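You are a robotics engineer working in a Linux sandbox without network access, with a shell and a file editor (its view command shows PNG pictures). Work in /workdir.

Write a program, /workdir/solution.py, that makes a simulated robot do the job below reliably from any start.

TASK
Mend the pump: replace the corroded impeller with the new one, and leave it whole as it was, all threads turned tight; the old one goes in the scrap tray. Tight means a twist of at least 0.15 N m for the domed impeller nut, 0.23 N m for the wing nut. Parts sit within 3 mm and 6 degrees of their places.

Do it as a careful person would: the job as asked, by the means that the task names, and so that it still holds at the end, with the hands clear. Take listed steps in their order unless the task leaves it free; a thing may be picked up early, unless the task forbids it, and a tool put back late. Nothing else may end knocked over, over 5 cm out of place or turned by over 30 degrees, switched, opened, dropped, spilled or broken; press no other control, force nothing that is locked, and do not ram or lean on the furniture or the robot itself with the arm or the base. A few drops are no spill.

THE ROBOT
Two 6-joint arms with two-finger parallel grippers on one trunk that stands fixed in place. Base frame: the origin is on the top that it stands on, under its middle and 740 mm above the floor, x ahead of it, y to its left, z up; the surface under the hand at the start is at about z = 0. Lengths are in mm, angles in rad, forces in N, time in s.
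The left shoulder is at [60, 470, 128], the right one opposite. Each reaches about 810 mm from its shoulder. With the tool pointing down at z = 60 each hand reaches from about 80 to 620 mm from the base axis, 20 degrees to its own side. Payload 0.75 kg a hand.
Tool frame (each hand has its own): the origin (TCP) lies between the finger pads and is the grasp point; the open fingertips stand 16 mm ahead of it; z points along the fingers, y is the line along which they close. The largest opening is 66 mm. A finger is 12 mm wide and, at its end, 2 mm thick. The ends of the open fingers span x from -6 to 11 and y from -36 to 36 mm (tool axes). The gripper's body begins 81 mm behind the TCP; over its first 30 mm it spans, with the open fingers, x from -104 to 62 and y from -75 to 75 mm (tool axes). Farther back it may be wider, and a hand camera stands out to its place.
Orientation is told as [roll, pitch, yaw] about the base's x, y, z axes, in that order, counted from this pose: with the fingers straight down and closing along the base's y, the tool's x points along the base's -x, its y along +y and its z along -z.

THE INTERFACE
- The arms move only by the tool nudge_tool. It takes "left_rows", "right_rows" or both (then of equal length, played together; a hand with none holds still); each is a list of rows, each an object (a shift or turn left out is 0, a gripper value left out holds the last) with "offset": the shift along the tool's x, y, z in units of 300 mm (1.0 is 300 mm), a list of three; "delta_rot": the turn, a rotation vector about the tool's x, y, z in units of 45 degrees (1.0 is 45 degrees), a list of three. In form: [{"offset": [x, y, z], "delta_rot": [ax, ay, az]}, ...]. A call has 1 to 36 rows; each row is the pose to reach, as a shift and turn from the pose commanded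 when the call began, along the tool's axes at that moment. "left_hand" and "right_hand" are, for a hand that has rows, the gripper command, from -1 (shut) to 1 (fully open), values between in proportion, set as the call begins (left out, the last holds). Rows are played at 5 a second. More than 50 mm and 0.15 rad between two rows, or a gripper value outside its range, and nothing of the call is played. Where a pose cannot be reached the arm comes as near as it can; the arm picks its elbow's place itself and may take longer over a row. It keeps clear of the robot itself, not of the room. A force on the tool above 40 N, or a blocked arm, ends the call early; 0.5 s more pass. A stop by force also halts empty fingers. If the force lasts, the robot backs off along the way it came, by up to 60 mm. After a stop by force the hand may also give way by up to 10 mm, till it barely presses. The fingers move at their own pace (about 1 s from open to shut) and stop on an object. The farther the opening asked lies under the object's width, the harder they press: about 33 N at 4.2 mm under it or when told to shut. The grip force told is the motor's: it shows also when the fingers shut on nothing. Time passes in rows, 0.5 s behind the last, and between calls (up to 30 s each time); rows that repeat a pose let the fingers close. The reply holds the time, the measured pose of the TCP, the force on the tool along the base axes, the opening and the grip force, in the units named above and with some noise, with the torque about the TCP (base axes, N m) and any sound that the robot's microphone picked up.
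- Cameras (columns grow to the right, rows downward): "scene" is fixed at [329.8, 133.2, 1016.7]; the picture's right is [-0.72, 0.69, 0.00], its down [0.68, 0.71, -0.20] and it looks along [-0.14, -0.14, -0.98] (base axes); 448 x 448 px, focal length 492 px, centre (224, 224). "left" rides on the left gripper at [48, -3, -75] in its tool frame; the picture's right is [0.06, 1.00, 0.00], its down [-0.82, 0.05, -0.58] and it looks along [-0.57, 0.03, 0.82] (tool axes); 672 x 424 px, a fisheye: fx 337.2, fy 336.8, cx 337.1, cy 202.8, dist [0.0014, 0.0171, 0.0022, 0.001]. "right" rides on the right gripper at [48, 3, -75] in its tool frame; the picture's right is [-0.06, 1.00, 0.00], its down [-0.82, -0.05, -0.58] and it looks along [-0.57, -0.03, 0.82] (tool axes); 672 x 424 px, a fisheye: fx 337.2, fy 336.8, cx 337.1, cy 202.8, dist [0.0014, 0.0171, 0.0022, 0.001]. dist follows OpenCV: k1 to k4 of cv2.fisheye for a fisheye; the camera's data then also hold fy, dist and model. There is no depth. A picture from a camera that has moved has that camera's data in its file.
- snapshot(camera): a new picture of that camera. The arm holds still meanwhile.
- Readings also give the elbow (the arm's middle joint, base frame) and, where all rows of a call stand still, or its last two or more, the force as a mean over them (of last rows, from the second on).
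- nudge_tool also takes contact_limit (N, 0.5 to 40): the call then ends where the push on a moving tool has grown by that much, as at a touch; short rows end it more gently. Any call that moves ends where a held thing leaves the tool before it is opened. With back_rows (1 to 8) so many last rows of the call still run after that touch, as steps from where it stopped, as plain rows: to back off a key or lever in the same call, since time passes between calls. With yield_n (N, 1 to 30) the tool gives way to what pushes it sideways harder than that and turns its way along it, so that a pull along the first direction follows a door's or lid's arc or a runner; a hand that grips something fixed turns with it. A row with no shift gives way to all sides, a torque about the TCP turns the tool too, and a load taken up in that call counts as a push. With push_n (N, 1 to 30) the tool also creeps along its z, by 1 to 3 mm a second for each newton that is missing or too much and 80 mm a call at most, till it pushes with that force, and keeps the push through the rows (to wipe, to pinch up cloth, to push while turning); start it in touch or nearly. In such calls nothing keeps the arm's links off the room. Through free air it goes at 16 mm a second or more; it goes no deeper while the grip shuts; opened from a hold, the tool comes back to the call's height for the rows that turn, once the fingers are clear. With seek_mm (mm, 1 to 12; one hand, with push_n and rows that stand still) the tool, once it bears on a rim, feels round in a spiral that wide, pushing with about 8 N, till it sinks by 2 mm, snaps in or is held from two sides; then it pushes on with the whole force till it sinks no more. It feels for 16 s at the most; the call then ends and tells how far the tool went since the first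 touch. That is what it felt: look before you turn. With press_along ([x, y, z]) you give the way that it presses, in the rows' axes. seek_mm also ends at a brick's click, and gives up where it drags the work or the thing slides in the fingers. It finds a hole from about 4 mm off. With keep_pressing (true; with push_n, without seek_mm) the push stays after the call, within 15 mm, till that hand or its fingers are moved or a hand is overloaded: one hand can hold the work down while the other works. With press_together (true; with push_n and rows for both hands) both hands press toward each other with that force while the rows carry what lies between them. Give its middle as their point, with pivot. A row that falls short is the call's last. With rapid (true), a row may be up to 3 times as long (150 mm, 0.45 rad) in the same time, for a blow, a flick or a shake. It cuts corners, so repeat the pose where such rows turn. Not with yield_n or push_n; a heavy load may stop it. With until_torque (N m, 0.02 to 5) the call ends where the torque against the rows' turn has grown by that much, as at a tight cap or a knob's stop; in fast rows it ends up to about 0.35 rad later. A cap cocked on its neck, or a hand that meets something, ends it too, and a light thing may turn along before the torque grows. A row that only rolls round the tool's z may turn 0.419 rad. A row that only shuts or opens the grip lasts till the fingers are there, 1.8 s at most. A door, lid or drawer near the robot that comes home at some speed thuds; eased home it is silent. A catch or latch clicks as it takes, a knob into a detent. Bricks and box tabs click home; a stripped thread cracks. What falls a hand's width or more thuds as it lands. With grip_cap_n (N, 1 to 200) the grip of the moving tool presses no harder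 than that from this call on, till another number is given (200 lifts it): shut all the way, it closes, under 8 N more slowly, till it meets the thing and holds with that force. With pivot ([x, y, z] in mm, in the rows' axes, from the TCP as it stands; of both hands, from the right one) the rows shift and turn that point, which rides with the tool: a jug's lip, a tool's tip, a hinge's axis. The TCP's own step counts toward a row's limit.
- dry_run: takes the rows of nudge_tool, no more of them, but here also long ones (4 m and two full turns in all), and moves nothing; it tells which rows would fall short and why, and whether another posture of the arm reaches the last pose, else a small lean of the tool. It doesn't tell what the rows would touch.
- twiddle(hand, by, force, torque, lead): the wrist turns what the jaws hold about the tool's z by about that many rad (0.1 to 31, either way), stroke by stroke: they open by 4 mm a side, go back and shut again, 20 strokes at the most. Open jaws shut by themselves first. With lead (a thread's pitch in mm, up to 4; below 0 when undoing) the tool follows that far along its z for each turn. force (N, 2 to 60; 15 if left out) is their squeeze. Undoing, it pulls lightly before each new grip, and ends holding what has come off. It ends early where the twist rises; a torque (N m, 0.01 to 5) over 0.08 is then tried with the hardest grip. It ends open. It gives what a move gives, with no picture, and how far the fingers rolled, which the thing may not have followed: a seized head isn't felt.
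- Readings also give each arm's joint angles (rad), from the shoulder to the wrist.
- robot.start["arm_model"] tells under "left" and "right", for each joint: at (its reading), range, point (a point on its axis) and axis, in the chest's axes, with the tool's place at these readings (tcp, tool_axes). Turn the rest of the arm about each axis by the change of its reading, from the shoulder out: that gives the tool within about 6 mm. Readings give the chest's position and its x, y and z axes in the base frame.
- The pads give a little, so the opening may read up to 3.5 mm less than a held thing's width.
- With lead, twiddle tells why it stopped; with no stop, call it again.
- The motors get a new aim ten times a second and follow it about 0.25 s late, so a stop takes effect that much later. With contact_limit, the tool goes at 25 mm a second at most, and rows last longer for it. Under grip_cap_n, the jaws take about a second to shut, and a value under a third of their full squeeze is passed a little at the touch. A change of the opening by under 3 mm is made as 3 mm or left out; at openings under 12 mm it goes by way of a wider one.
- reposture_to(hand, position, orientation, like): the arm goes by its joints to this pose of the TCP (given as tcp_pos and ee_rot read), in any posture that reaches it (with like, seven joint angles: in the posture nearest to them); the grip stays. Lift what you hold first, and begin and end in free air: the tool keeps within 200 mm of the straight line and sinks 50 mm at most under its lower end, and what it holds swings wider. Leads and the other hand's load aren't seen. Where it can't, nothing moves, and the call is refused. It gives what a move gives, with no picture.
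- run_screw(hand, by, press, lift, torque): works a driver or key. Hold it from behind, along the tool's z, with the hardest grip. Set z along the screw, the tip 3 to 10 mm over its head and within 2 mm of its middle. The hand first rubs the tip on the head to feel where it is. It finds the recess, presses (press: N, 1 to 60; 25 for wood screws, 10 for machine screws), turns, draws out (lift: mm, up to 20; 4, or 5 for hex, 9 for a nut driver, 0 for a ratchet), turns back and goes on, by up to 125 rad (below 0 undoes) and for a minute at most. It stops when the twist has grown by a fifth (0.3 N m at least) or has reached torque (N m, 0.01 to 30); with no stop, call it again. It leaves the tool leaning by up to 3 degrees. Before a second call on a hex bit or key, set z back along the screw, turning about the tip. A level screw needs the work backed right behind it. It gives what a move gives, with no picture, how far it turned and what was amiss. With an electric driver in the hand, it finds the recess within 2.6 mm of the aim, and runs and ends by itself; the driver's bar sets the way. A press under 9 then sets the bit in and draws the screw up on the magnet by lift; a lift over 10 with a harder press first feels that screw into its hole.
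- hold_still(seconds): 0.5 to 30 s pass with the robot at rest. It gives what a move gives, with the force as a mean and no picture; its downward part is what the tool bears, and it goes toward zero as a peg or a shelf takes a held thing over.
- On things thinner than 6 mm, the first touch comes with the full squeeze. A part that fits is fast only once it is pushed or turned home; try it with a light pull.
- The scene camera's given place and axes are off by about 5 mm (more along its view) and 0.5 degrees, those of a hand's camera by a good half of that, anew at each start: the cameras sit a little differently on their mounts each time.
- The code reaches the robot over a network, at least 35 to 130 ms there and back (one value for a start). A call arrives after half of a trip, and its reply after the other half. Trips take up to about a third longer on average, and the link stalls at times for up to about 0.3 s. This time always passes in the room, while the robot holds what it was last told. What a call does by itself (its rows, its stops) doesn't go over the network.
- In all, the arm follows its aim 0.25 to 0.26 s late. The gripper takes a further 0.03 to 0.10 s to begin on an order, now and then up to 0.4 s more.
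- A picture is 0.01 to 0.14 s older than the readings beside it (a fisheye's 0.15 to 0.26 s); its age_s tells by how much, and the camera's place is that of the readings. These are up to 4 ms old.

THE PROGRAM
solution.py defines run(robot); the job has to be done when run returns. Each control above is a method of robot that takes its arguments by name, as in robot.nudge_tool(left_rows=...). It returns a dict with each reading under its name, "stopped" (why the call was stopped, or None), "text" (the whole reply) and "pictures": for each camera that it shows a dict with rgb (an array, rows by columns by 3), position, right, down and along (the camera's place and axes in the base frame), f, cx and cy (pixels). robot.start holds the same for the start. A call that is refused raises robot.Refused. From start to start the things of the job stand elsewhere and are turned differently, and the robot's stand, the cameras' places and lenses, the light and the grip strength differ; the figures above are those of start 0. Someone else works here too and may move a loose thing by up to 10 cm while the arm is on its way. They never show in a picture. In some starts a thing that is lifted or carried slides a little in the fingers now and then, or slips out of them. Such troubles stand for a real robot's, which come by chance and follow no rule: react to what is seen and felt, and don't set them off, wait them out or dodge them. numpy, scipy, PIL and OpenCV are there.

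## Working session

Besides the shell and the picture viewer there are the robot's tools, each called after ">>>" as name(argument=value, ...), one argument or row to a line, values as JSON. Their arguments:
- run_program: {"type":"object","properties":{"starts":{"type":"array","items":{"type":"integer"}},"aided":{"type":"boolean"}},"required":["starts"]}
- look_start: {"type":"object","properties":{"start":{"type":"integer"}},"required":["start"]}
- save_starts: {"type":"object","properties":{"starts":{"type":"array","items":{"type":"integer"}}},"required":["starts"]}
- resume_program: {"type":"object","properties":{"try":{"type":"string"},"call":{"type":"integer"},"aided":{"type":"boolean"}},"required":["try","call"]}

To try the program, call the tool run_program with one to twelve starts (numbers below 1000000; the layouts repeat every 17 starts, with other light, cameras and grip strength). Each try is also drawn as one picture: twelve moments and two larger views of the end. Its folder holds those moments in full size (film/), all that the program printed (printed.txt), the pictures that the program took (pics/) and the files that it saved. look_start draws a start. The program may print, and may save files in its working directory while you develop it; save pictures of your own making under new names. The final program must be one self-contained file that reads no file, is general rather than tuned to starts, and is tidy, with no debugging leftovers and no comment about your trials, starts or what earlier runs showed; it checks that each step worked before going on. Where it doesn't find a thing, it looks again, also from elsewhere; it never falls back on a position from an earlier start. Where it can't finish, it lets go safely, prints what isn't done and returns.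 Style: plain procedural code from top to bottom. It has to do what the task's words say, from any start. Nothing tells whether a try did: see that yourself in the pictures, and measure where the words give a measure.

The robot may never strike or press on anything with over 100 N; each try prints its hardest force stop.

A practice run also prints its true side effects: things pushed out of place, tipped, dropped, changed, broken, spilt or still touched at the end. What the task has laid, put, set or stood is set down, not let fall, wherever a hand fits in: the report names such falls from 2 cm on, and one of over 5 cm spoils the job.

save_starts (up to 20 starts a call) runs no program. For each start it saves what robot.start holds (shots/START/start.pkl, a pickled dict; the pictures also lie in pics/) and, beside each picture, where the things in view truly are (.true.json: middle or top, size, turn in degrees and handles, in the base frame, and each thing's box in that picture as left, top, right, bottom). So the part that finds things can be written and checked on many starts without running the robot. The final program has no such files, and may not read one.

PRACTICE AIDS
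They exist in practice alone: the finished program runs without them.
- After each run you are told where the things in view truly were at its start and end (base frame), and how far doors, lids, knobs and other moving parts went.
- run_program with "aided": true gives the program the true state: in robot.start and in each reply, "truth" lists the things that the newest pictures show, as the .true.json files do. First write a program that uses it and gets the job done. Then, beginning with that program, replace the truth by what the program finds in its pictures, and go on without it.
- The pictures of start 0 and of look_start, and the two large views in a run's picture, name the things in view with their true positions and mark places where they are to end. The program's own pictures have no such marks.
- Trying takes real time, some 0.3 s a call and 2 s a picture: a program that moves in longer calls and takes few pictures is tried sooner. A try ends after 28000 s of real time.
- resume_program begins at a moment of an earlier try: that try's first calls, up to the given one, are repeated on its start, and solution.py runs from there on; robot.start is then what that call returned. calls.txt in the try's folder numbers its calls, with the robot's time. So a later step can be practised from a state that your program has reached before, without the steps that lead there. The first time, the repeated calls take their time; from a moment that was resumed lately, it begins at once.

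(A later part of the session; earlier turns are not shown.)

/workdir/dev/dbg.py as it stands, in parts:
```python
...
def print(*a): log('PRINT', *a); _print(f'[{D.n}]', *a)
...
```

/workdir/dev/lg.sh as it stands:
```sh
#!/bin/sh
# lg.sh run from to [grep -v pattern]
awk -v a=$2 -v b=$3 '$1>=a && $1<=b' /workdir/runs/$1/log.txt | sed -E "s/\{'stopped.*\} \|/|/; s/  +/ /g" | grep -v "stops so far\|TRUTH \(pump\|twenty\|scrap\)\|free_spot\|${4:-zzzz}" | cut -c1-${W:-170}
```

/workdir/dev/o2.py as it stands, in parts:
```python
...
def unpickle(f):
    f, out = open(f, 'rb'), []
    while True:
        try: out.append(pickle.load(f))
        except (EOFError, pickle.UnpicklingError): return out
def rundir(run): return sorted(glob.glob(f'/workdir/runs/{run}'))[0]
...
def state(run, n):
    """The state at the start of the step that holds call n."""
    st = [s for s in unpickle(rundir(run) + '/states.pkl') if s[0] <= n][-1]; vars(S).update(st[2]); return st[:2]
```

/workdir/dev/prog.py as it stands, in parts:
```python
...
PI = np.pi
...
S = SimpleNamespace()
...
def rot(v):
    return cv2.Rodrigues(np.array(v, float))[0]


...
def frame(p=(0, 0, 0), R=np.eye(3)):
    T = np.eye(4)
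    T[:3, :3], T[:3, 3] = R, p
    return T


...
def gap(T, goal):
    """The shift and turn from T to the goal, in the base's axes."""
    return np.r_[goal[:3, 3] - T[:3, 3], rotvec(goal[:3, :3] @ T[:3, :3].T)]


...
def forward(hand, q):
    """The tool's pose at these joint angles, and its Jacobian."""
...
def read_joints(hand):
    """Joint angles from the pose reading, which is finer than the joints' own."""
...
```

>>> run_program(
  starts=[27,28,29,30,32,41,34,35,36,37,40,43],
  aided=true,
)

```text
start 27: the program ran to its end; ended at 1209 s after 678 calls; force stops 0; side effects: none; picture: runs/038_start27/film.png
truly, at the start (base frame, mm): new impeller middle [119.0, 232.0, 10.0], turned 122.0 degrees; blue pump casing middle [172.0, 70.0, 125.0], turned -90.0 degrees; domed impeller nut middle [160.0, 70.0, 136.0], turned -90.0 degrees; wing nut middle [160.0, 128.0, 138.0], turned -90.0 degrees; wing nut middle [160.0, 12.0, 138.0], turned -90.0 degrees; corroded impeller middle [160.0, 70.0, 117.0], turned -90.0 degrees; scrap top [84.0, -279.0, 4.0], turned -77.0 degrees; pump leaflet middle [460.0, 41.0, 133.0], turned -86.0 degrees; twenty tooth gear middle [400.0, 350.0, 10.0], turned -82.0 degrees
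truly, at the end (base frame, mm): blue pump casing middle [172.0, 71.0, 125.0], turned -90.0 degrees; domed impeller nut middle [160.0, 70.0, 136.0], turned -81.0 degrees; wing nut middle [160.0, 128.0, 138.0], turned 7.0 degrees; wing nut middle [160.0, 12.0, 138.0], turned -25.0 degrees; corroded impeller middle [85.0, -274.0, 14.0], turned -148.0 degrees; scrap top [84.0, -278.0, 4.0], turned -77.0 degrees; twenty tooth gear middle [400.0, 350.0, 10.0], turned -82.0 degrees; scrap tray middle [84.0, -278.0, 16.0], turned -77.0 degrees
[455] Mishap: the casing is not where it was.
[678] The pump is mended.
end t 1208.8 calls 678 cpu 54

start 28: the program ran to its end; ended at 1792 s after 1171 calls; force stops 0; side effects: none; picture: runs/038_start28/film.png
truly, at the start (base frame, mm): new impeller middle [279.0, 10.0, 10.0], turned -32.0 degrees; blue pump casing middle [128.0, -20.0, 125.0], turned 90.0 degrees; domed impeller nut middle [140.0, -20.0, 136.0], turned 90.0 degrees; wing nut middle [140.0, -78.0, 138.0], turned 90.0 degrees; wing nut middle [140.0, 38.0, 138.0], turned 90.0 degrees; corroded impeller middle [140.0, -20.0, 117.0], turned 90.0 degrees; scrap top [170.0, 187.0, 4.0], turned 66.0 degrees; scrap tray middle [170.0, 187.0, 16.0], turned 66.0 degrees
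truly, at the end (base frame, mm): new impeller middle [140.0, -20.0, 117.0], turned 89.0 degrees; blue pump casing middle [129.0, -20.0, 125.0], turned 90.0 degrees; domed impeller nut middle [140.0, -20.0, 136.0], turned -108.0 degrees; wing nut middle [207.0, -306.0, 11.0], turned -121.0 degrees; wing nut middle [67.0, -201.0, 11.0], turned 180.0 degrees; corroded impeller middle [169.0, 193.0, 14.0], turned 117.0 degrees; scrap top [170.0, 187.0, 4.0], turned 66.0 degrees; scrap tray middle [170.0, 187.0, 16.0], turned 66.0 degrees
[558] Mishap: it does not catch the thread.
[659] Mishap: it does not catch the thread.
[743] Mishap: it does not catch the thread.
[819] Mishap: it does not catch the thread.
[905] Mishap: it does not catch the thread.
[991] Mishap: it does not catch the thread.
[1078] Mishap: it does not catch the thread.
[1167] Mishap: it does not catch the thread.
[1167] Stopped: it went wrong too often. Not done: screw a wing nut on; screw a wing nut on.
end t 1792.1 calls 1171 cpu 146

start 29: the program ran to its end; ended at 1311 s after 757 calls; force stops 0; side effects: none; picture: runs/038_start29/film.png
truly, at the start (base frame, mm): new impeller middle [282.0, 258.0, 10.0], turned 14.0 degrees; blue pump casing middle [128.0, -20.0, 125.0], turned 90.0 degrees; domed impeller nut middle [140.0, -20.0, 136.0], turned 90.0 degrees; wing nut middle [140.0, -78.0, 138.0], turned 90.0 degrees; wing nut middle [140.0, 38.0, 138.0], turned 90.0 degrees; corroded impeller middle [140.0, -20.0, 117.0], turned 90.0 degrees; scrap top [115.0, 173.0, 4.0], turned 130.0 degrees; scrap tray middle [115.0, 173.0, 16.0], turned 130.0 degrees
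truly, at the end (base frame, mm): new impeller middle [140.0, -20.0, 117.0], turned 92.0 degrees; blue pump casing middle [129.0, -20.0, 125.0], turned 90.0 degrees; domed impeller nut middle [140.0, -20.0, 136.0], turned 126.0 degrees; wing nut middle [140.0, -78.0, 138.0], turned 112.0 degrees; wing nut middle [140.0, 38.0, 138.0], turned -55.0 degrees; corroded impeller middle [128.0, 167.0, 14.0], turned 89.0 degrees; scrap top [115.0, 173.0, 4.0], turned 130.0 degrees; scrap tray middle [115.0, 173.0, 16.0], turned 130.0 degrees
[212] Mishap: the casing slipped out of the fingers.
[330] Mishap: the new impeller slipped out of the fingers.
[544] Mishap: the wing nut slipped out of the fingers.
[757] The pump is mended.
end t 1311.4 calls 757 cpu 67

start 30: the program ran to its end; ended at 1216 s after 655 calls; force stops 0; side effects: none; picture: runs/038_start30/film.png
truly, at the start (base frame, mm): new impeller middle [174.0, 224.0, 10.0], turned 54.0 degrees; blue pump casing middle [172.0, 70.0, 125.0], turned -90.0 degrees; domed impeller nut middle [160.0, 70.0, 136.0], turned -90.0 degrees; wing nut middle [160.0, 128.0, 138.0], turned -90.0 degrees; wing nut middle [160.0, 12.0, 138.0], turned -90.0 degrees; corroded impeller middle [160.0, 70.0, 117.0], turned -90.0 degrees; scrap top [167.0, -306.0, 4.0], turned -62.0 degrees; pump leaflet middle [430.0, 74.0, 133.0], turned -106.0 degrees; scrap tray middle [167.0, -306.0, 16.0], turned -62.0 degrees; twenty tooth gear middle [400.0, 350.0, 10.0], turned -82.0 degrees
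truly, at the end (base frame, mm): blue pump casing middle [171.0, 69.0, 125.0], turned -90.0 degrees; domed impeller nut middle [160.0, 70.0, 136.0], turned 146.0 degrees; wing nut middle [160.0, 128.0, 138.0], turned 155.0 degrees; wing nut middle [160.0, 12.0, 138.0], turned 5.0 degrees; corroded impeller middle [147.0, -315.0, 14.0], turned 28.0 degrees; scrap top [167.0, -306.0, 4.0], turned -62.0 degrees; twenty tooth gear middle [400.0, 350.0, 10.0], turned -82.0 degrees; scrap tray middle [167.0, -306.0, 16.0], turned -62.0 degrees; pump leaflet middle [430.0, 74.0, 133.0], turned -106.0 degrees
[549] Mishap: the wing nut slipped out of the fingers.
[655] The pump is mended.
end t 1215.9 calls 655 cpu 71

start 32: the program ran to its end; ended at 1212 s after 687 calls; force stops 0; side effects: none; picture: runs/038_start32/film.png
truly, at the start (base frame, mm): new impeller middle [197.0, -76.0, 10.0], turned 7.0 degrees; blue pump casing middle [171.0, 70.0, 125.0], turned -90.0 degrees; domed impeller nut middle [160.0, 70.0, 136.0], turned -90.0 degrees; wing nut middle [160.0, 128.0, 138.0], turned -90.0 degrees; wing nut middle [160.0, 12.0, 138.0], turned -90.0 degrees; scrap top [50.0, -182.0, 4.0], turned -29.0 degrees; pump leaflet middle [410.0, -13.0, 133.0], turned -80.0 degrees; twenty tooth gear middle [400.0, 350.0, 10.0], turned -82.0 degrees; scrap tray middle [50.0, -182.0, 16.0], turned -29.0 degrees
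truly, at the end (base frame, mm): blue pump casing middle [171.0, 71.0, 125.0], turned -90.0 degrees; domed impeller nut middle [160.0, 70.0, 136.0], turned 131.0 degrees; wing nut middle [160.0, 128.0, 138.0], turned -17.0 degrees; wing nut middle [160.0, 12.0, 138.0], turned -144.0 degrees; corroded impeller middle [52.0, -191.0, 14.0], turned -121.0 degrees; scrap top [50.0, -182.0, 4.0], turned -29.0 degrees; twenty tooth gear middle [400.0, 350.0, 10.0], turned -82.0 degrees
[687] The pump is mended.
end t 1211.6 calls 687 cpu 54

start 41: the program ran to its end; ended at 1194 s after 669 calls; force stops 0; side effects: none; picture: runs/038_start41/film.png
truly, at the start (base frame, mm): new impeller middle [123.0, -147.0, 10.0], turned 71.0 degrees; blue pump casing middle [171.0, 70.0, 125.0], turned -90.0 degrees; domed impeller nut middle [160.0, 70.0, 136.0], turned -90.0 degrees; wing nut middle [160.0, 128.0, 138.0], turned -90.0 degrees; wing nut middle [160.0, 12.0, 138.0], turned -90.0 degrees; corroded impeller middle [160.0, 70.0, 117.0], turned -90.0 degrees; scrap top [308.0, -256.0, 4.0], turned -70.0 degrees; pump leaflet middle [394.0, 83.0, 133.0], turned -84.0 degrees; scrap tray middle [308.0, -256.0, 16.0], turned -70.0 degrees; twenty tooth gear middle [400.0, 350.0, 10.0], turned -82.0 degrees
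truly, at the end (base frame, mm): blue pump casing middle [172.0, 70.0, 125.0], turned -90.0 degrees; domed impeller nut middle [160.0, 70.0, 136.0], turned 131.0 degrees; wing nut middle [160.0, 128.0, 138.0], turned -17.0 degrees; wing nut middle [160.0, 12.0, 138.0], turned -143.0 degrees; corroded impeller middle [302.0, -259.0, 14.0], turned 30.0 degrees; scrap top [308.0, -256.0, 4.0], turned -70.0 degrees; twenty tooth gear middle [400.0, 350.0, 10.0], turned -82.0 degrees; scrap tray middle [308.0, -256.0, 16.0], turned -70.0 degrees; pump leaflet middle [394.0, 83.0, 133.0], turned -84.0 degrees
[669] The pump is mended.
end t 1193.5 calls 669 cpu 53

start 34: the program ran to its end; ended at 1177 s after 655 calls; force stops 0; side effects: none; picture: runs/038_start34/film.png
truly, at the start (base frame, mm): new impeller middle [273.0, -111.0, 10.0], turned -17.0 degrees; blue pump casing middle [128.0, -70.0, 125.0], turned 90.0 degrees; domed impeller nut middle [140.0, -70.0, 136.0], turned 90.0 degrees; wing nut middle [140.0, -128.0, 138.0], turned 90.0 degrees; wing nut middle [140.0, -12.0, 138.0], turned 90.0 degrees; corroded impeller middle [140.0, -70.0, 117.0], turned 90.0 degrees; scrap top [191.0, 166.0, 4.0], turned 168.0 degrees; scrap tray middle [191.0, 166.0, 16.0], turned 168.0 degrees
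truly, at the end (base frame, mm): shaft seal middle [140.0, -70.0, 103.0], turned 86.0 degrees; new impeller middle [140.0, -70.0, 117.0], turned 89.0 degrees; blue pump casing middle [128.0, -70.0, 125.0], turned 90.0 degrees; domed impeller nut middle [140.0, -70.0, 136.0], turned -98.0 degrees; wing nut middle [140.0, -128.0, 138.0], turned -77.0 degrees; wing nut middle [140.0, -12.0, 138.0], turned -68.0 degrees; corroded impeller middle [200.0, 168.0, 14.0], turned 63.0 degrees; scrap top [191.0, 166.0, 4.0], turned 168.0 degrees; scrap tray middle [191.0, 166.0, 16.0], turned 168.0 degrees
[655] The pump is mended.
end t 1177.1 calls 655 cpu 49

start 35: the program ran to its end; ended at 1126 s after 624 calls; force stops 0; side effects: none; picture: runs/038_start35/film.png
truly, at the start (base frame, mm): new impeller middle [209.0, -68.0, 10.0], turned 82.0 degrees; blue pump casing middle [172.0, 70.0, 125.0], turned -90.0 degrees; domed impeller nut middle [160.0, 70.0, 136.0], turned -90.0 degrees; wing nut middle [160.0, 128.0, 138.0], turned -90.0 degrees; wing nut middle [160.0, 12.0, 138.0], turned -90.0 degrees; corroded impeller middle [160.0, 70.0, 117.0], turned -90.0 degrees; scrap top [262.0, -269.0, 4.0], turned -115.0 degrees; pump leaflet middle [464.0, 76.0, 133.0], turned -100.0 degrees; scrap tray middle [262.0, -269.0, 16.0], turned -115.0 degrees; twenty tooth gear middle [400.0, 350.0, 10.0], turned -82.0 degrees
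truly, at the end (base frame, mm): blue pump casing middle [171.0, 71.0, 125.0], turned -90.0 degrees; domed impeller nut middle [160.0, 70.0, 136.0], turned 20.0 degrees; wing nut middle [160.0, 128.0, 138.0], turned -144.0 degrees; wing nut middle [160.0, 12.0, 138.0], turned 20.0 degrees; corroded impeller middle [263.0, -281.0, 14.0], turned 179.0 degrees; scrap top [262.0, -269.0, 4.0], turned -115.0 degrees; twenty tooth gear middle [400.0, 350.0, 10.0], turned -82.0 degrees; scrap tray middle [262.0, -269.0, 16.0], turned -115.0 degrees; pump leaflet middle [464.0, 76.0, 133.0], turned -100.0 degrees
[624] The pump is mended.
end t 1125.8 calls 624 cpu 50

start 36: the program ran to its end; ended at 1157 s after 632 calls; force stops 0; side effects: none; picture: runs/038_start36/film.png
truly, at the start (base frame, mm): new impeller middle [239.0, 283.0, 10.0], turned 107.0 degrees; blue pump casing middle [128.0, -20.0, 125.0], turned 90.0 degrees; domed impeller nut middle [140.0, -20.0, 136.0], turned 90.0 degrees; wing nut middle [140.0, -78.0, 138.0], turned 90.0 degrees; wing nut middle [140.0, 38.0, 138.0], turned 90.0 degrees; corroded impeller middle [140.0, -20.0, 117.0], turned 90.0 degrees; scrap top [67.0, 224.0, 4.0], turned 106.0 degrees; scrap tray middle [67.0, 224.0, 16.0], turned 106.0 degrees
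truly, at the end (base frame, mm): new impeller middle [140.0, -20.0, 117.0], turned 89.0 degrees; blue pump casing middle [128.0, -21.0, 125.0], turned 90.0 degrees; domed impeller nut middle [140.0, -20.0, 136.0], turned -151.0 degrees; wing nut middle [140.0, -78.0, 138.0], turned -64.0 degrees; wing nut middle [140.0, 38.0, 138.0], turned -56.0 degrees; corroded impeller middle [73.0, 228.0, 14.0], turned 62.0 degrees; scrap top [67.0, 223.0, 4.0], turned 106.0 degrees; scrap tray middle [67.0, 223.0, 16.0], turned 106.0 degrees
[632] The pump is mended.
end t 1156.8 calls 632 cpu 50

start 37: the program ran to its end; ended at 1131 s after 607 calls; force stops 0; side effects: none; picture: runs/038_start37/film.png
truly, at the start (base frame, mm): new impeller middle [39.0, -188.0, 10.0], turned 55.0 degrees; blue pump casing middle [171.0, 70.0, 125.0], turned -90.0 degrees; domed impeller nut middle [160.0, 70.0, 136.0], turned -90.0 degrees; wing nut middle [160.0, 128.0, 138.0], turned -90.0 degrees; wing nut middle [160.0, 12.0, 138.0], turned -90.0 degrees; corroded impeller middle [160.0, 70.0, 117.0], turned -90.0 degrees; scrap top [220.0, -208.0, 4.0], turned -98.0 degrees; pump leaflet middle [447.0, -51.0, 133.0], turned -79.0 degrees; scrap tray middle [220.0, -208.0, 16.0], turned -98.0 degrees; twenty tooth gear middle [400.0, 350.0, 10.0], turned -82.0 degrees
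truly, at the end (base frame, mm): blue pump casing middle [172.0, 70.0, 125.0], turned -90.0 degrees; domed impeller nut middle [160.0, 70.0, 136.0], turned 85.0 degrees; wing nut middle [160.0, 128.0, 138.0], turned 43.0 degrees; wing nut middle [160.0, 12.0, 138.0], turned -165.0 degrees; corroded impeller middle [215.0, -208.0, 14.0], turned -148.0 degrees; scrap top [220.0, -208.0, 4.0], turned -98.0 degrees; twenty tooth gear middle [400.0, 350.0, 10.0], turned -82.0 degrees; scrap tray middle [220.0, -208.0, 16.0], turned -98.0 degrees; pump leaflet middle [447.0, -51.0, 133.0], turned -79.0 degrees
[607] The pump is mended.
end t 1131.2 calls 607 cpu 51

start 40: the program ran to its end; ended at 1144 s after 620 calls; force stops 0; side effects: none; picture: runs/038_start40/film.png
truly, at the start (base frame, mm): new impeller middle [174.0, -48.0, 10.0], turned 167.0 degrees; blue pump casing middle [171.0, 70.0, 125.0], turned -90.0 degrees; domed impeller nut middle [160.0, 70.0, 136.0], turned -90.0 degrees; wing nut middle [160.0, 128.0, 138.0], turned -90.0 degrees; wing nut middle [160.0, 12.0, 138.0], turned -90.0 degrees; scrap top [111.0, -201.0, 4.0], turned -68.0 degrees; pump leaflet middle [416.0, 44.0, 133.0], turned -89.0 degrees; twenty tooth gear middle [400.0, 350.0, 10.0], turned -82.0 degrees; scrap tray middle [111.0, -201.0, 16.0], turned -68.0 degrees
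truly, at the end (base frame, mm): blue pump casing middle [171.0, 70.0, 125.0], turned -89.0 degrees; domed impeller nut middle [160.0, 70.0, 136.0], turned -48.0 degrees; wing nut middle [160.0, 128.0, 138.0], turned -23.0 degrees; wing nut middle [160.0, 12.0, 138.0], turned -159.0 degrees; corroded impeller middle [107.0, -209.0, 14.0], turned -119.0 degrees; scrap top [111.0, -201.0, 4.0], turned -68.0 degrees; twenty tooth gear middle [400.0, 350.0, 10.0], turned -82.0 degrees; scrap tray middle [111.0, -201.0, 16.0], turned -68.0 degrees; pump leaflet middle [416.0, 44.0, 133.0], turned -89.0 degrees
[620] The pump is mended.
end t 1143.6 calls 620 cpu 50

start 43: the program ran to its end; ended at 1127 s after 616 calls; force stops 0; side effects: none; picture: runs/038_start43/film.png
truly, at the start (base frame, mm): new impeller middle [295.0, -5.0, 10.0], turned 155.0 degrees; blue pump casing middle [128.0, -70.0, 125.0], turned 90.0 degrees; domed impeller nut middle [140.0, -70.0, 136.0], turned 90.0 degrees; wing nut middle [140.0, -128.0, 138.0], turned 90.0 degrees; wing nut middle [140.0, -12.0, 138.0], turned 90.0 degrees; scrap top [112.0, 166.0, 4.0], turned 59.0 degrees; scrap tray middle [112.0, 166.0, 16.0], turned 59.0 degrees
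truly, at the end (base frame, mm): new impeller middle [140.0, -70.0, 117.0], turned 88.0 degrees; blue pump casing middle [129.0, -70.0, 125.0], turned 90.0 degrees; wing nut middle [140.0, -128.0, 138.0], turned -69.0 degrees; wing nut middle [140.0, -12.0, 138.0], turned -70.0 degrees; corroded impeller middle [112.0, 163.0, 14.0], turned 122.0 degrees; scrap top [113.0, 165.0, 4.0], turned 59.0 degrees; scrap tray middle [113.0, 165.0, 16.0], turned 59.0 degrees
[616] The pump is mended.
end t 1127.1 calls 616 cpu 52
```

```bash
cd /workdir/dev; grep "==== step" ../runs/038_start28/log.txt; W=200 ./lg.sh 038_start28 480 560 "TRUTH \(new\|dome\|corr\)\|n 0 \[" | cut -c1-190 | head -120
```

```text
   0    0.0  ======== step 0 survey cpu 0
  23   72.5  ======== step 1 lay_aside wing nut cpu 18
 122  246.3  ======== step 2 lay_aside wing nut cpu 21
 206  399.7  ======== step 3 lay_aside casing cpu 24
 229  432.1  ======== step 4 lay_aside domed nut cpu 26
 303  568.7  ======== step 5 scrap corroded impeller cpu 29
 324  606.9  ======== step 6 push_on new impeller cpu 34
 350  647.4  ======== step 7 screw_on domed nut cpu 36
 447  813.3  ======== step 8 push_on casing cpu 39
 478  852.7  ======== step 9 screw_on wing nut cpu 42
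1167 1779.1  ======== step 10 clear_away cpu 145
 480 858.9 fit WING_NUT pic480 score 0.57 n 196 [ 250.6 -180.5 -2.8] yaw -91.1 lean 0.7 off [ 0.8 -0.4 -2.8 0.4 -0.6 -0.8]
 480 858.9 fit WING_NUT pic480 score 0.60 n 182 [ 250.9 -180.9 -1.7] yaw 89.0 lean 1.3 off 
 480 858.9 - see_loose pic480 wing nut => True 
 481 862.3 - travel right [ 250.6 -180.4 32.2] yaw 88.9 lean 0.0 42 => None | r [ 250.5 -180.2 33.3] yaw 88.6 lean 0.2 q6 -0.63 F [0.6, -0.2, 0.3] T [0.01, 0.03, 0.0] w 42.2 g 0.1
 482 862.3 fit WING_NUT pic482 score 0.54 n 204 [ 250.4 -181.2 -1. ] yaw -90.8 lean 0.4 off [ 0.7 -0.1 1.8 -0.2 -0.4 0.3]
 482 862.3 - see_loose pic482 wing nut => True 
 485 866.1 - trim right [ 250.4 -181.1 18. ] yaw 89.2 lean 0.0 1.00 => None | miss [-0. 0.2 -0.9 -0. 0.4 -0.4]
 486 866.1 TRUTH wing nut (246.0, -179.0, 11.0, -91.0, 0)
 486 867.7 - shut_on right 15.70 2.50 => None r [ 250.3 -181.2 19. ] yaw 89.6 lean 0.4 q6 -0.64 F [-0.1, -1.1, -0.2] T [-0.01, 0.04, -0.02] w 15.5 g 32.6
 487 867.7 fit WING_NUT pic487 score 0.57 n 167 [ 250.5 -180.5 -0.2] yaw -90.4 lean 0.0 off [-0.1 -0.1 0.6 0. -0.2 0.4]
 487 867.7 fit WING_NUT pic487 score 0.59 n 159 [ 250.5 -180.7 -0.3] yaw -90.3 lean 1.4 off 
 488 867.7 TRUTH wing nut (245.0, -179.0, 55.0, -91.0, 1)
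 488 869.7 - target_now wing nut None => [145.3 35.9 127. ] yaw -90.3 lean 0.0 
 488 869.7 - sweep wing nut => 5.76 
 488 869.7 > line_up wing nut <lambda> 141.00
 489 869.7 TRUTH wing nut (207.0, -306.0, 11.0, -121.0, 0)
 489 869.7 TRUTH wing nut (138.0, 38.0, 159.0, -30.0, 1)
 489 874.5 - travel right [145.5 35.9 172.3] yaw 150.0 lean 0.0 => None | r [143.9 35.2 167. ] yaw 150.1 lean 0.8 q6 -1.28 F [1.4, 4.1, -0.4] T [-0.07, 0.0, -0.03] w 15.5 g 33.1
 490 874.5 fit WING_NUT pic490 score 0.54 n 171 [143.9 35.5 148.4] yaw -31.2 lean 1.0 off [ 0.4 -0.3 0.8 -0.1 0.2 -1.4]
 490 874.5 fit WING_NUT pic490 score 0.55 n 173 [144.3 35.4 149. ] yaw -31.3 lean 0.8 off 
 490 874.5 fit pump pic490 score 0.65 n 177 [144.7 -22.3 -0.4] yaw 89.8 lean 0.5 off [ 0.6 -0.2 -0.5 0.3 0.4 0.1]
 491 874.5 TRUTH wing nut (139.0, 39.0, 154.0, -30.0, 0)
 491 875.8 - travel right [145.4 36.9 162.5] yaw 150.0 lean 0.0 => None | r [145.3 36.7 162.8] yaw 150.2 lean 0.4 q6 -1.29 F [0.5, 4.2, 0.1] T [-0.03, -0.02, -0.03] w 15.5 g 33.3
 492 875.8 fit WING_NUT pic492 score 0.52 n 173 [145.6 37.1 144.6] yaw -31.3 lean 0.4 off [ 0.2 0.1 0.3 0.3 -0.1 -0.2]
 492 875.8 fit WING_NUT pic492 score 0.57 n 156 [145.4 37. 144.5] yaw -29.8 lean 1.6 off 
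 492 875.8 fit pump pic492 score 0.62 n 178 [145.4 -21.9 0.2] yaw 89.7 lean 0.3 off [ 0.4 -0.7 0.2 0.2 0.3 -0. ]
 493 875.8 TRUTH wing nut (141.0, 39.0, 153.0, -30.0, 0)
 494 877.1 TRUTH wing nut (207.0, -306.0, 11.0, -121.0, 0)
 494 877.1 TRUTH wing nut (140.0, 39.0, 149.0, -31.0, 1)
 495 878.2 TRUTH wing nut (140.0, 38.0, 148.0, -31.0, 1)
 496 879.2 TRUTH wing nut (140.0, 39.0, 148.0, -31.0, 1)
 496 880.2 - trim right [145.2 37.2 159.2] yaw 150.0 lean 0.0 2.50 [ 0.4 0.3 18.2] => None | miss [ 0.1 0.5 2.7 0.5 -0.6 0.2]
 496 880.2 < line_up => None [-0.5 0.1 11.3] yaw -121.5 lean 1.0
 497 880.2 TRUTH wing nut (207.0, -306.0, 11.0, -121.0, 0)
 497 880.2 TRUTH wing nut (139.0, 39.0, 148.0, -31.0, 1)
 497 881.8 - press right 5 => None | r [145. 36.5 156.5] yaw 149.8 lean 0.5 q6 -1.29 F [0.3, -0.3, -0.5] T [0.01, -0.05, 0.02] w 15.5 g 32.9
 498 881.8 TRUTH wing nut (139.0, 39.0, 163.0, -31.0, 1)
 498 883.6 > line_up wing nut <lambda> 141.00
 499 883.6 TRUTH wing nut (141.0, 39.0, 163.0, -31.0, 0)
 499 884.6 - travel right [145.2 37.2 171.2] yaw 150.0 lean 0.0 => None | r [146.4 36.9 171.8] yaw 149.7 lean 0.3 q6 -1.28 F [-0.6, -1.0, 0.1] T [-0.01, 0.04, 0.01] w 15.5 g 32.9
 500 884.6 TRUTH wing nut (207.0, -306.0, 11.0, -121.0, 0)
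 500 884.6 fit WING_NUT pic500 score 0.63 n 157 [146.8 37.5 154.1] yaw -30.4 lean 1.3 off [ 0.5 0. 0.7 -1.2 -0.2 1.4]
 500 884.6 fit WING_NUT pic500 score 0.65 n 155 [146.8 37.3 154.3] yaw -30.4 lean 1.7 off 
 500 884.6 fit pump pic500 score 0.63 n 183 [145.1 -21.4 -0. ] yaw 89.8 lean 0.2 off [ 0.4 -0.1 -0. 0.1 0.2 0. ]
 501 884.6 TRUTH wing nut (140.0, 41.0, 151.0, -30.0, 0)
 501 885.9 - travel right [144.8 37.7 161.4] yaw 150.0 lean 0.0 => None | r [145.8 38.2 160. ] yaw 149.9 lean 0.2 q6 -1.28 F [-0.1, -0.6, 0.1] T [0.04, 0.01, -0.03] w 15.5 g 32.8
 502 885.9 fit WING_NUT pic502 score 0.64 n 157 [146.3 38.7 142.3] yaw -30.3 lean 1.1 off [-0.1 0.1 -0. -0. 0. -0.1]
 502 885.9 fit WING_NUT pic502 score 0.63 n 157 [146.3 38.7 142.2] yaw -30.3 lean 1.2 off 
 502 885.9 fit pump pic502 score 0.63 n 178 [144.8 -21.5 0.3] yaw 89.7 lean 0.3 off [ 0.2 -0. 0.3 0.2 0.3 -0.1]
 503 885.9 TRUTH wing nut (139.0, 40.0, 151.0, -30.0, 0)
 503 887.2 - trim right [144.9 37.9 158.5] yaw 150.0 lean 0.0 2.50 [ 0.8 0.4 17.5] => None | miss [ 0.1 -0.4 -1.4 -0. -0.1 -0.1]
 503 887.2 < line_up => None [ 0.4 0.1 15.4] yaw -120.0 lean 1.5
 504 887.2 TRUTH wing nut (139.0, 41.0, 150.0, -30.0, 0)
 504 888.8 - press right 5 => None | r [144.4 39.4 159.1] yaw 150.0 lean 0.4 q6 -1.28 F [1.2, 3.6, 0.6] T [-0.01, 0.01, 0.01] w 15.5 g 33.1
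 505 888.8 TRUTH wing nut (207.0, -306.0, 11.0, -121.0, 0)
 505 888.8 TRUTH wing nut (139.0, 42.0, 168.0, -30.0, 1)
 505 890.8 > line_up wing nut <lambda> 141.00
 506 890.8 TRUTH wing nut (140.0, 40.0, 162.0, -30.0, 0)
 506 891.8 - travel right [145.6 37.5 170.5] yaw 150.0 lean 0.0 => None | r [146. 37.6 170.9] yaw 150.2 lean 0.1 q6 -1.29 F [1.1, 3.7, 0.5] T [-0.05, 0.03, -0.02] w 15.5 g 33.1
 507 891.8 TRUTH wing nut (140.0, 39.0, 162.0, -30.0, 0)
 507 891.8 fit WING_NUT pic507 score 0.64 n 156 [146.4 37.4 153.3] yaw -30.0 lean 1.3 off [ 0.2 -0.1 0.2 -0.2 -0.1 0.1]
 507 891.8 fit WING_NUT pic507 score 0.64 n 156 [146.5 37.4 153.4] yaw -29.9 lean 1.4 off 
 507 891.8 fit pump pic507 score 0.66 n 184 [145. -21.6 0. ] yaw 89.8 lean 0.3 off [-0.2 -0. 0. 0.1 0.2 -0. ]
 508 891.8 TRUTH wing nut (207.0, -306.0, 11.0, -121.0, 0)
 508 891.8 TRUTH wing nut (141.0, 38.0, 154.0, -31.0, 0)
 508 893.1 - travel right [145.5 37.7 161.3] yaw 150.0 lean 0.0 => None | r [146.6 36.2 163.3] yaw 149.8 lean 0.3 q6 -1.28 F [0.2, 4.3, 1.2] T [-0.04, 0.02, 0.05] w 15.5 g 33.5
 509 893.1 fit WING_NUT pic509 score 0.60 n 156 [147.1 36.4 145.4] yaw -30.3 lean 1.3 off [-0.2 0.1 -0.2 0.1 -0. -0. ]
 509 893.1 fit WING_NUT pic509 score 0.57 n 173 [147.1 36.7 145.1] yaw -31.6 lean 0.5 off 
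 509 893.1 fit pump pic509 score 0.63 n 185 [145. -20.9 0.3] yaw 89.8 lean 0.2 off [ 0.2 -0.2 0.3 0.1 0.1 -0. ]
 510 893.1 TRUTH wing nut (140.0, 37.0, 150.0, -31.0, 1)
 511 894.9 TRUTH wing nut (140.0, 40.0, 149.0, -31.0, 0)
 512 895.9 TRUTH wing nut (207.0, -306.0, 11.0, -121.0, 0)
 512 895.9 TRUTH wing nut (140.0, 39.0, 149.0, -31.0, 0)
 513 897.8 - trim right [145.6 37.7 158.5] yaw 150.0 lean 0.0 2.50 [ 0.8 0.5 17.5] => None | miss [-0. 0.8 0.8 0.2 -0.1 0.1]
 513 897.8 < line_up => None [-1.2 -0.7 13.2] yaw -120.1 lean 1.7
 514 897.8 TRUTH wing nut (140.0, 39.0, 148.0, -31.0, 0)
 514 899.4 - press right 5 => None | r [145.8 37.3 156.5] yaw 149.8 lean 0.5 q6 -1.28 F [0.9, 3.7, 1.7] T [-0.04, 0.0, -0.03] w 15.5 g 32.6
 515 899.4 TRUTH wing nut (141.0, 40.0, 165.0, -31.0, 1)
 515 901.2 > line_up wing nut <lambda> 141.00
 516 901.2 TRUTH wing nut (207.0, -306.0, 11.0, -121.0, 0)
 516 901.2 TRUTH wing nut (140.0, 42.0, 165.0, -31.0, 1)
 516 902.2 - travel right [144.3 38.5 170.5] yaw 150.0 lean 0.0 => None | r [145.8 39.8 173.9] yaw 149.8 lean 0.7 q6 -1.28 F [-0.4, -4.4, -1.7] T [0.04, 0.0, 0.01] w 15.5 g 33.2
 517 902.2 fit WING_NUT pic517 score 0.62 n 156 [146.2 40.1 156. ] yaw -30.1 lean 0.9 off [-0. -0. -0.1 -0. 0.3 0.1]
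 517 902.2 fit WING_NUT pic517 score 0.61 n 156 [146.1 40.2 156. ] yaw -30.1 lean 0.9 off 
 517 902.2 fit pump pic517 score 0.66 n 182 [145.3 -21.2 -0.2] yaw 89.8 lean 0.2 off [-0.1 -0.1 -0.2 0. 0.2 -0. ]
 518 902.2 TRUTH wing nut (139.0, 42.0, 152.0, -30.0, 0)
 518 903.5 - travel right [144.3 38.5 161.6] yaw 150.0 lean 0.0 => None | r [143.7 40.2 160.7] yaw 150.1 lean 0.4 q6 -1.28 F [-0.3, 1.5, 0.8] T [-0.03, -0.01, 0.04] w 15.5 g 32.9
 519 903.5 fit WING_NUT pic519 score 0.58 n 170 [143.9 40.6 142.4] yaw -31.3 lean 0.2 off [-0.3 -0. -0.5 1. 0.1 -1.4]
 519 903.5 fit WING_NUT pic519 score 0.57 n 173 [143.6 40.9 141.8] yaw -31.4 lean 0.3 off 
 519 903.5 fit pump pic519 score 0.65 n 176 [144.8 -20.8 -0.1] yaw 89.8 lean 0.2 off [ 0.2 0.3 -0.1 0. 0.2 0. ]
 520 903.5 TRUTH wing nut (138.0, 42.0, 150.0, -30.0, 0)
 521 904.8 TRUTH wing nut (207.0, -306.0, 11.0, -121.0, 0)
 521 904.8 TRUTH wing nut (139.0, 38.0, 149.0, -30.0, 1)
 522 905.8 TRUTH wing nut (140.0, 38.0, 149.0, -30.0, 1)
 523 906.8 TRUTH wing nut (140.0, 40.0, 149.0, -30.0, 0)
 523 907.8 - trim right [144.6 38.3 159.1] yaw 150.0 lean 0.0 2.50 [ 0.4 0.4 18.1] => None | miss [-0.8 -0. 1.2 0.1 0.2 -0. ]
 523 907.8 < line_up => None [ 0.4 -0.1 12.8] yaw -121.2 lean 0.5
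 524 907.8 TRUTH wing nut (207.0, -306.0, 11.0, -121.0, 0)
 524 909.3 - press right 5 => None | r [145.4 38.6 157.7] yaw 150.1 lean 0.5 q6 -1.29 F [0.1, 1.1, 4.1] T [-0.11, -0.01, -0.03] w 15.5 g 33.0
 525 909.3 TRUTH wing nut (140.0, 41.0, 164.0, -30.0, 0)
 525 911.1 > line_up wing nut <lambda> 141.00
 526 911.1 TRUTH wing nut (139.0, 39.0, 161.0, -30.0, 0)
 526 912.1 - travel right [144.9 37.2 171.1] yaw 150.0 lean 0.0 => None | r [145. 37.2 170.4] yaw 150.1 lean 0.1 q6 -1.29 F [1.0, 3.8, -0.6] T [-0.04, 0.0, -0.04] w 15.5 g 32.6
 527 912.1 TRUTH wing nut (140.0, 39.0, 161.0, -30.0, 0)
 527 912.1 fit WING_NUT pic527 score 0.59 n 157 [145.7 37.1 152.4] yaw -30.0 lean 1.2 off [ 0.4 0. 0.6 -0.8 -0.2 1.3]
 527 912.1 fit WING_NUT pic527 score 0.60 n 156 [145.7 37. 152.5] yaw -30.0 lean 1.6 off 
 527 912.1 fit pump pic527 score 0.63 n 182 [145.3 -21.7 -1.3] yaw 90.0 lean 0.2 off [-0.6 -0.3 -1.3 0.1 0.2 0.2]
 528 912.1 TRUTH wing nut (207.0, -306.0, 11.0, -121.0, 0)
 528 912.1 TRUTH wing nut (140.0, 39.0, 151.0, -30.0, 0)
 528 913.6 - travel right [144.6 37.5 161.5] yaw 150.0 lean 0.0 => None | r [145.2 37.3 161.3] yaw 150.0 lean 0.3 q6 -1.29 F [0.7, 3.8, 0.9] T [0.0, 0.01, 0.02] w 15.5 g 33.1
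 529 913.6 fit WING_NUT pic529 score 0.58 n 157 [145.4 37.8 143.6] yaw -30.1 lean 1.0 off [-0.1 0.1 -0.1 0.1 0. -0.1]
 529 913.6 fit WING_NUT pic529 score 0.55 n 171 [145.4 38. 143.3] yaw -31.3 lean 0.5 off 
 529 913.6 fit pump pic529 score 0.64 n 178 [144.6 -20. 1.2] yaw 89.7 lean 0.1 off [ 0.6 0.3 1.2 0.1 -0. -0.1]
 530 913.6 TRUTH wing nut (140.0, 38.0, 148.0, -31.0, 0)
 531 915.1 TRUTH wing nut (140.0, 39.0, 148.0, -31.0, 0)
 532 916.1 TRUTH wing nut (207.0, -306.0, 11.0, -121.0, 0)
 532 917.1 - trim right [144.7 37.4 158.6] yaw 150.0 lean 0.0 2.50 [ 0.6 0.4 17.6] => None | miss [-0.6 -0.1 2. -0.1 0.1 0.2]
 532 917.1 < line_up => None [-0.6 -0.2 12. ] yaw -120.2 lean 1.1
 533 917.1 TRUTH wing nut (140.0, 38.0, 145.0, -31.0, 0)
 534 920.2 - press right 5 => None | r [145.6 36.6 154.5] yaw 149.7 lean 0.1 q6 -1.28 F [1.1, -1.8, 10.3] T [-0.14, 0.0, 0.02] w 15.5 g 33.1
```

```bash
cd /workdir/dev; cat > s19.py <<'EOF'
from s9 import *
run, a, b, hand = sys.argv[1], int(sys.argv[2]), int(sys.argv[3]), sys.argv[4]
n0, _ = state(run, a); arm = S.arms[hand]
print('lead', arm.lead.T * 1e3, 'doubt', np.sqrt(arm.doubt[:, 0, 0]) * 1e3, np.sqrt(arm.doubt[:, 1, 1]) * 1e3)
aim = arm.aim; C = forward(hand, aim)[0]
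np.set_printoptions(precision=1, suppress=True, linewidth=200)
for n, name, args, r in unpickle(rundir(run) + '/replies.pkl'):
    if n0 < n <= b and hand + '_rows' in args:
        row = args[hand + '_rows'][-1]
        C = C @ frame(np.array(row.get('offset', [0, 0, 0])) * 300, rot(np.array(row.get('delta_rot', [0, 0, 0])) * PI / 4))
        S.now = r; q0 = arm.q; arm.q = read_joints(hand); aim = arm.q.copy()
        for _ in range(4):
            T, J = forward(hand, aim); aim = aim + np.linalg.solve(J, gap(T, C))
        if n >= a: print(n, len(args[hand + '_rows']), 'cmd', C[:3, 3], 'is', np.array(r[hand + '_tcp_pos']), 'dq', np.clip((arm.q - q0) * 1e3, -99, 99).round(), 'aim-q', ((aim - arm.q) * 1e3).round(), 'F', r[hand + '_wrist_force'])
EOF
python s19.py 038_start28 479 535 right
```

```text
lead [[ -0.98  -1.14 -11.95   7.29  10.07  -2.66]
 [  4.26  10.6    7.56   1.53   1.89   6.03]] doubt [1.57 1.29 1.31 8.14 1.29 1.5 ] [0.2  0.16 0.27 0.14 0.14 0.21]
479 24 cmd [ 244.7 -180.3   68. ] is [ 245.3 -177.2   71.8] dq [-99. -99.  99.  -4. -99. -99.] aim-q [-4.  6.  8.  1.  0. -2.] F [0.8, 0.4, 0.8]
481 5 cmd [ 241.3 -182.4   29.8] is [ 244.5 -180.4   34.5] dq [ -1.  59.  67.  -1. -99.  23.] aim-q [ 6.  9.  6. -3.  0.  8.] F [0.6, -0.2, 0.3]
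483 5 cmd [ 241.4 -183.5   15.1] is [ 243.1 -182.3   17.8] dq [  3.  35.  20.  -4. -45.  -5.] aim-q [ 2.  5.  4. -1. -2. -5.] F [0.5, 0.1, 0.3]
484 2 cmd [ 243.7 -181.3   22.9] is [ 244.9 -180.    20.2] dq [ -1.  -7.  -1.   0. -10.  -4.] aim-q [  3. -11.   5.  -5.   5.  -2.] F [1.0, 0.9, -1.5]
485 2 cmd [ 243.1 -182.3   22.9] is [ 244.6 -181.7   20.1] dq [ 1. -1.  1. -7.  5.  2.] aim-q [  2. -10.   3.   2.   5.  -4.] F [1.1, 1.4, -0.7]
486 5 cmd [ 244.5 -181.2   21.5] is [ 244.6 -181.6   20.2] dq [ 0. -0. -0. -0.  0.  0.] aim-q [ 1. -3. -1.  0.  3.  2.] F [-0.1, -1.1, -0.2]
488 6 cmd [ 245.  -178.5   72. ] is [ 243.9 -181.7   64.4] dq [ -0. -92. -52.   0.  99.   1.] aim-q [  1. -11. -15.   2.  13.  -5.] F [1.2, -1.0, -2.7]
489 19 cmd [136.2  32.1 179.9] is [138.   33.2 169.1] dq [ 99.  99. -99.  -1.  99. -99.] aim-q [ -1. -16.  -9.  10.  11.  -8.] F [1.4, 4.1, -0.4]
491 2 cmd [142.   33.1 174.7] is [139.4  34.6 164.2] dq [ -3.  -1.  18.   2. -25.  -4.] aim-q [-12. -17.  -5.  16.   7.  -7.] F [0.5, 4.2, 0.1]
493 2 cmd [142.2  33.3 171.2] is [140.6  34.6 163.4] dq [-4. -1.  4.  5. -5.  1.] aim-q [ -9. -17.   3.  15.  -1.   6.] F [1.2, 3.7, 0.9]
494 2 cmd [141.9  34.3 158.1] is [140.3  34.5 158.7] dq [-2.  6.  6.  5. -4.  2.] aim-q [-8.  3. -3. 12.  3.  4.] F [-1.4, -1.3, -0.3]
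495 2 cmd [141.2  34.4 158.2] is [140.3  33.9 157.6] dq [-1.  2. -0.  2.  4. -1.] aim-q [-7.  1. -3. 14.  0.  5.] F [-0.5, -2.8, -0.4]
496 2 cmd [140.6  33.8 169.7] is [139.7  34.5 158. ] dq [ 0. -1. -0.  3. -2.  0.] aim-q [ -7. -21.  -2.  12.   2.   5.] F [0.3, 3.4, -0.2]
497 5 cmd [140.6  33.8 163.4] is [139.5  34.2 158. ] dq [  0. -10.  16.   1. -15.  -0.] aim-q [-7. -9. -2. 12.  1.  5.] F [0.3, -0.3, -0.5]
498 6 cmd [141.1  36.  176.2] is [139.7  34.3 173.5] dq [ -1.   5. -61.   2.  56.   0.] aim-q [ -6.   1. -11.   9.   0.   5.] F [-0.6, -2.8, -1.4]
499 2 cmd [138.4  35.1 173. ] is [140.9  34.6 173.3] dq [ 0. -2.  4. -7. -6.  2.] aim-q [ 3.  3. -5.  5.  4.  3.] F [-0.6, -1.0, 0.1]
501 2 cmd [137.5  35.7 162.5] is [140.3  35.8 161.2] dq [  4.   3.  36.  -7. -37.   0.] aim-q [ 1.  2. -7. 10.  9. -8.] F [-0.1, -0.6, 0.1]
503 2 cmd [136.5  34.8 170.9] is [139.4  35.6 161.2] dq [ 0.  0. -0.  4.  2. -2.] aim-q [  1. -21.   3.  11.  -0.  -6.] F [0.2, 3.9, 1.2]
504 5 cmd [136.5  35.1 166.8] is [139.   36.8 160.4] dq [  1.  -2.   6.  -0. -11.   2.] aim-q [  0. -18.  10.  11.  -2.  -8.] F [1.2, 3.6, 0.6]
505 6 cmd [137.2  38.8 179. ] is [139.2  37.3 177.3] dq [ -0.   4. -63.  -0.  54.  -1.] aim-q [  0.   3. -10.  11.   4.  -7.] F [-1.0, -3.6, -1.5]
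506 2 cmd [142.3  33.3 182.5] is [140.6  35.  172.2] dq [-3. -3. 22. -1. -9. -5.] aim-q [ -7. -18.  -3.   9.   6.  -3.] F [1.1, 3.7, 0.5]
508 2 cmd [142.3  33.5 172.4] is [141.1  33.4 164.5] dq [ -0.  -8.  39.  -4. -30.   6.] aim-q [ -7. -10.  -9.  12.   5.   5.] F [0.2, 4.3, 1.2]
510 4 cmd [141.7  34.7 160.3] is [139.8  32.4 159.5] dq [ 0.  2. 14.  5. -7. -0.] aim-q [ -7.   7. -14.  12.   2.  -8.] F [-0.2, -3.7, -1.7]
511 2 cmd [142.   36.1 160.3] is [140.3  35.4 158.6] dq [  0.   3.  -3.  -0. -12.   0.] aim-q [ -8.   3. -11.  12.   6.  -8.] F [-1.1, 0.1, 4.6]
512 2 cmd [141.8  35.3 160.3] is [140.2  34.1 158.6] dq [-1.  0. -1.  1.  7. -1.] aim-q [ -7.   3. -10.  11.   3.  -8.] F [0.1, -1.6, -1.3]
513 2 cmd [141.9  35.8 160.3] is [140.3  34.1 159.1] dq [-0.  0. -2.  0.  2. -0.] aim-q [-7.  3. -8. 11. -1. -7.] F [-1.0, -2.5, -0.9]
514 5 cmd [141.7  34.4 165.2] is [140.4  34.4 157.8] dq [ -0.  -9.  20.  -0. -22.   1.] aim-q [ -7.  -8. -10.  11.   7.  -9.] F [0.9, 3.7, 1.7]
515 6 cmd [142.2  37.2 176.7] is [140.6  35.3 174.5] dq [ -1.  -0. -55.   1.  46.  -2.] aim-q [ -6.   8. -21.  10.   9.  -7.] F [-1.2, -3.5, -0.7]
516 2 cmd [137.2  38.9 176.7] is [140.5  37.  175.3] dq [  1.  15. -28.  -0.  20.   2.] aim-q [  5.   6. -15.   6.   8.   6.] F [-0.4, -4.4, -1.7]
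518 2 cmd [136.1  36.6 160.8] is [138.4  37.2 161.8] dq [  7.   5.  36.  -8. -31.   3.] aim-q [-1.  1.  2. 14.  4.  3.] F [-0.3, 1.5, 0.8]
520 2 cmd [140.1  34.4 169.2] is [137.6  36.9 159.8] dq [-0.  0.  7.  5. -4. -1.] aim-q [-11. -23.   8.  15.  -1.  -9.] F [1.7, 3.7, 1.8]
521 2 cmd [141.8  31.8 169.1] is [139.3  33.7 158.3] dq [-3. -5. 13. -4.  1. -2.] aim-q [ -9. -18.  -5.   9.   9.  -7.] F [0.9, 2.2, 0.4]
522 2 cmd [140.9  34.6 169.2] is [139.3  34.  158.5] dq [-1.  0. -1.  2. -1. -1.] aim-q [ -8. -18.  -4.  14.  -3.  -5.] F [-0.3, 0.0, -0.1]
523 2 cmd [140.7  34.8 169.2] is [139.8  35.4 158.9] dq [-1. -0. -1.  1. -6.  0.] aim-q [ -7. -18.  -3.  14.   2.  -6.] F [0.3, 2.5, -0.2]
524 5 cmd [140.5  34.2 163.4] is [139.9  35.6 158.7] dq [  0.  -7.  12.  -0. -14.  -0.] aim-q [ -7. -13.   7.  15.  -2.  -5.] F [0.1, 1.1, 4.1]
525 6 cmd [141.1  37.  175.9] is [139.9  36.3 174.2] dq [ -0.   7. -64.   1.  55.   1.] aim-q [-7. -0. -5. 14. -0. -6.] F [-0.7, -3.2, -2.3]
526 2 cmd [140.9  32.7 181.6] is [139.5  34.3 171.5] dq [-2. -4. 15.  5. -4. -2.] aim-q [ -8. -18.  -2.  11.   5.  -4.] F [1.0, 3.8, -0.6]
528 2 cmd [136.8  33.6 171.1] is [139.8  34.2 161.3] dq [ -1.  -4.  40.   1. -37.   0.] aim-q [  3. -15.  -8.   6.   9.   7.] F [0.7, 3.8, 0.9]
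530 2 cmd [136.6  34.4 159.1] is [139.6  33.5 158.3] dq [ 2. -0. 10. -4. -6.  5.] aim-q [ 2.  4. -9. 10.  7.  3.] F [-0.3, -0.3, -0.6]
531 2 cmd [135.8  35.5 159.2] is [139.7  34.5 157.6] dq [ 0. -0.  3. -0. -7.  0.] aim-q [  2.   4. -12.  15.  10.   3.] F [1.2, 1.8, 1.7]
532 2 cmd [135.8  35.2 159.2] is [139.7  34.4 157.5] dq [-0.  0. -0.  0.  1. -0.] aim-q [  2.   4. -12.  15.  11.   3.] F [0.4, -0.4, 1.5]
533 5 cmd [135.7  34.8 151.9] is [140.   33.5 155.5] dq [-2. -1.  8.  2. -4. -1.] aim-q [ 4.  5.  5. 12. -7.  4.] F [0.5, -1.0, 9.4]
534 5 cmd [136.9  34.6 149.7] is [140.   33.5 155.4] dq [ 1. -2.  5. -2. -5.  3.] aim-q [ 2.  7.  7. 10. -9.  3.] F [1.1, -1.8, 10.3]
535 6 cmd [137.1  35.6 173.8] is [138.9  34.3 167.2] dq [  2.  12. -60.   1.  55.   3.] aim-q [  0.  -5. -13.   9.   5.  -0.] F [-0.4, -1.4, -1.4]
```

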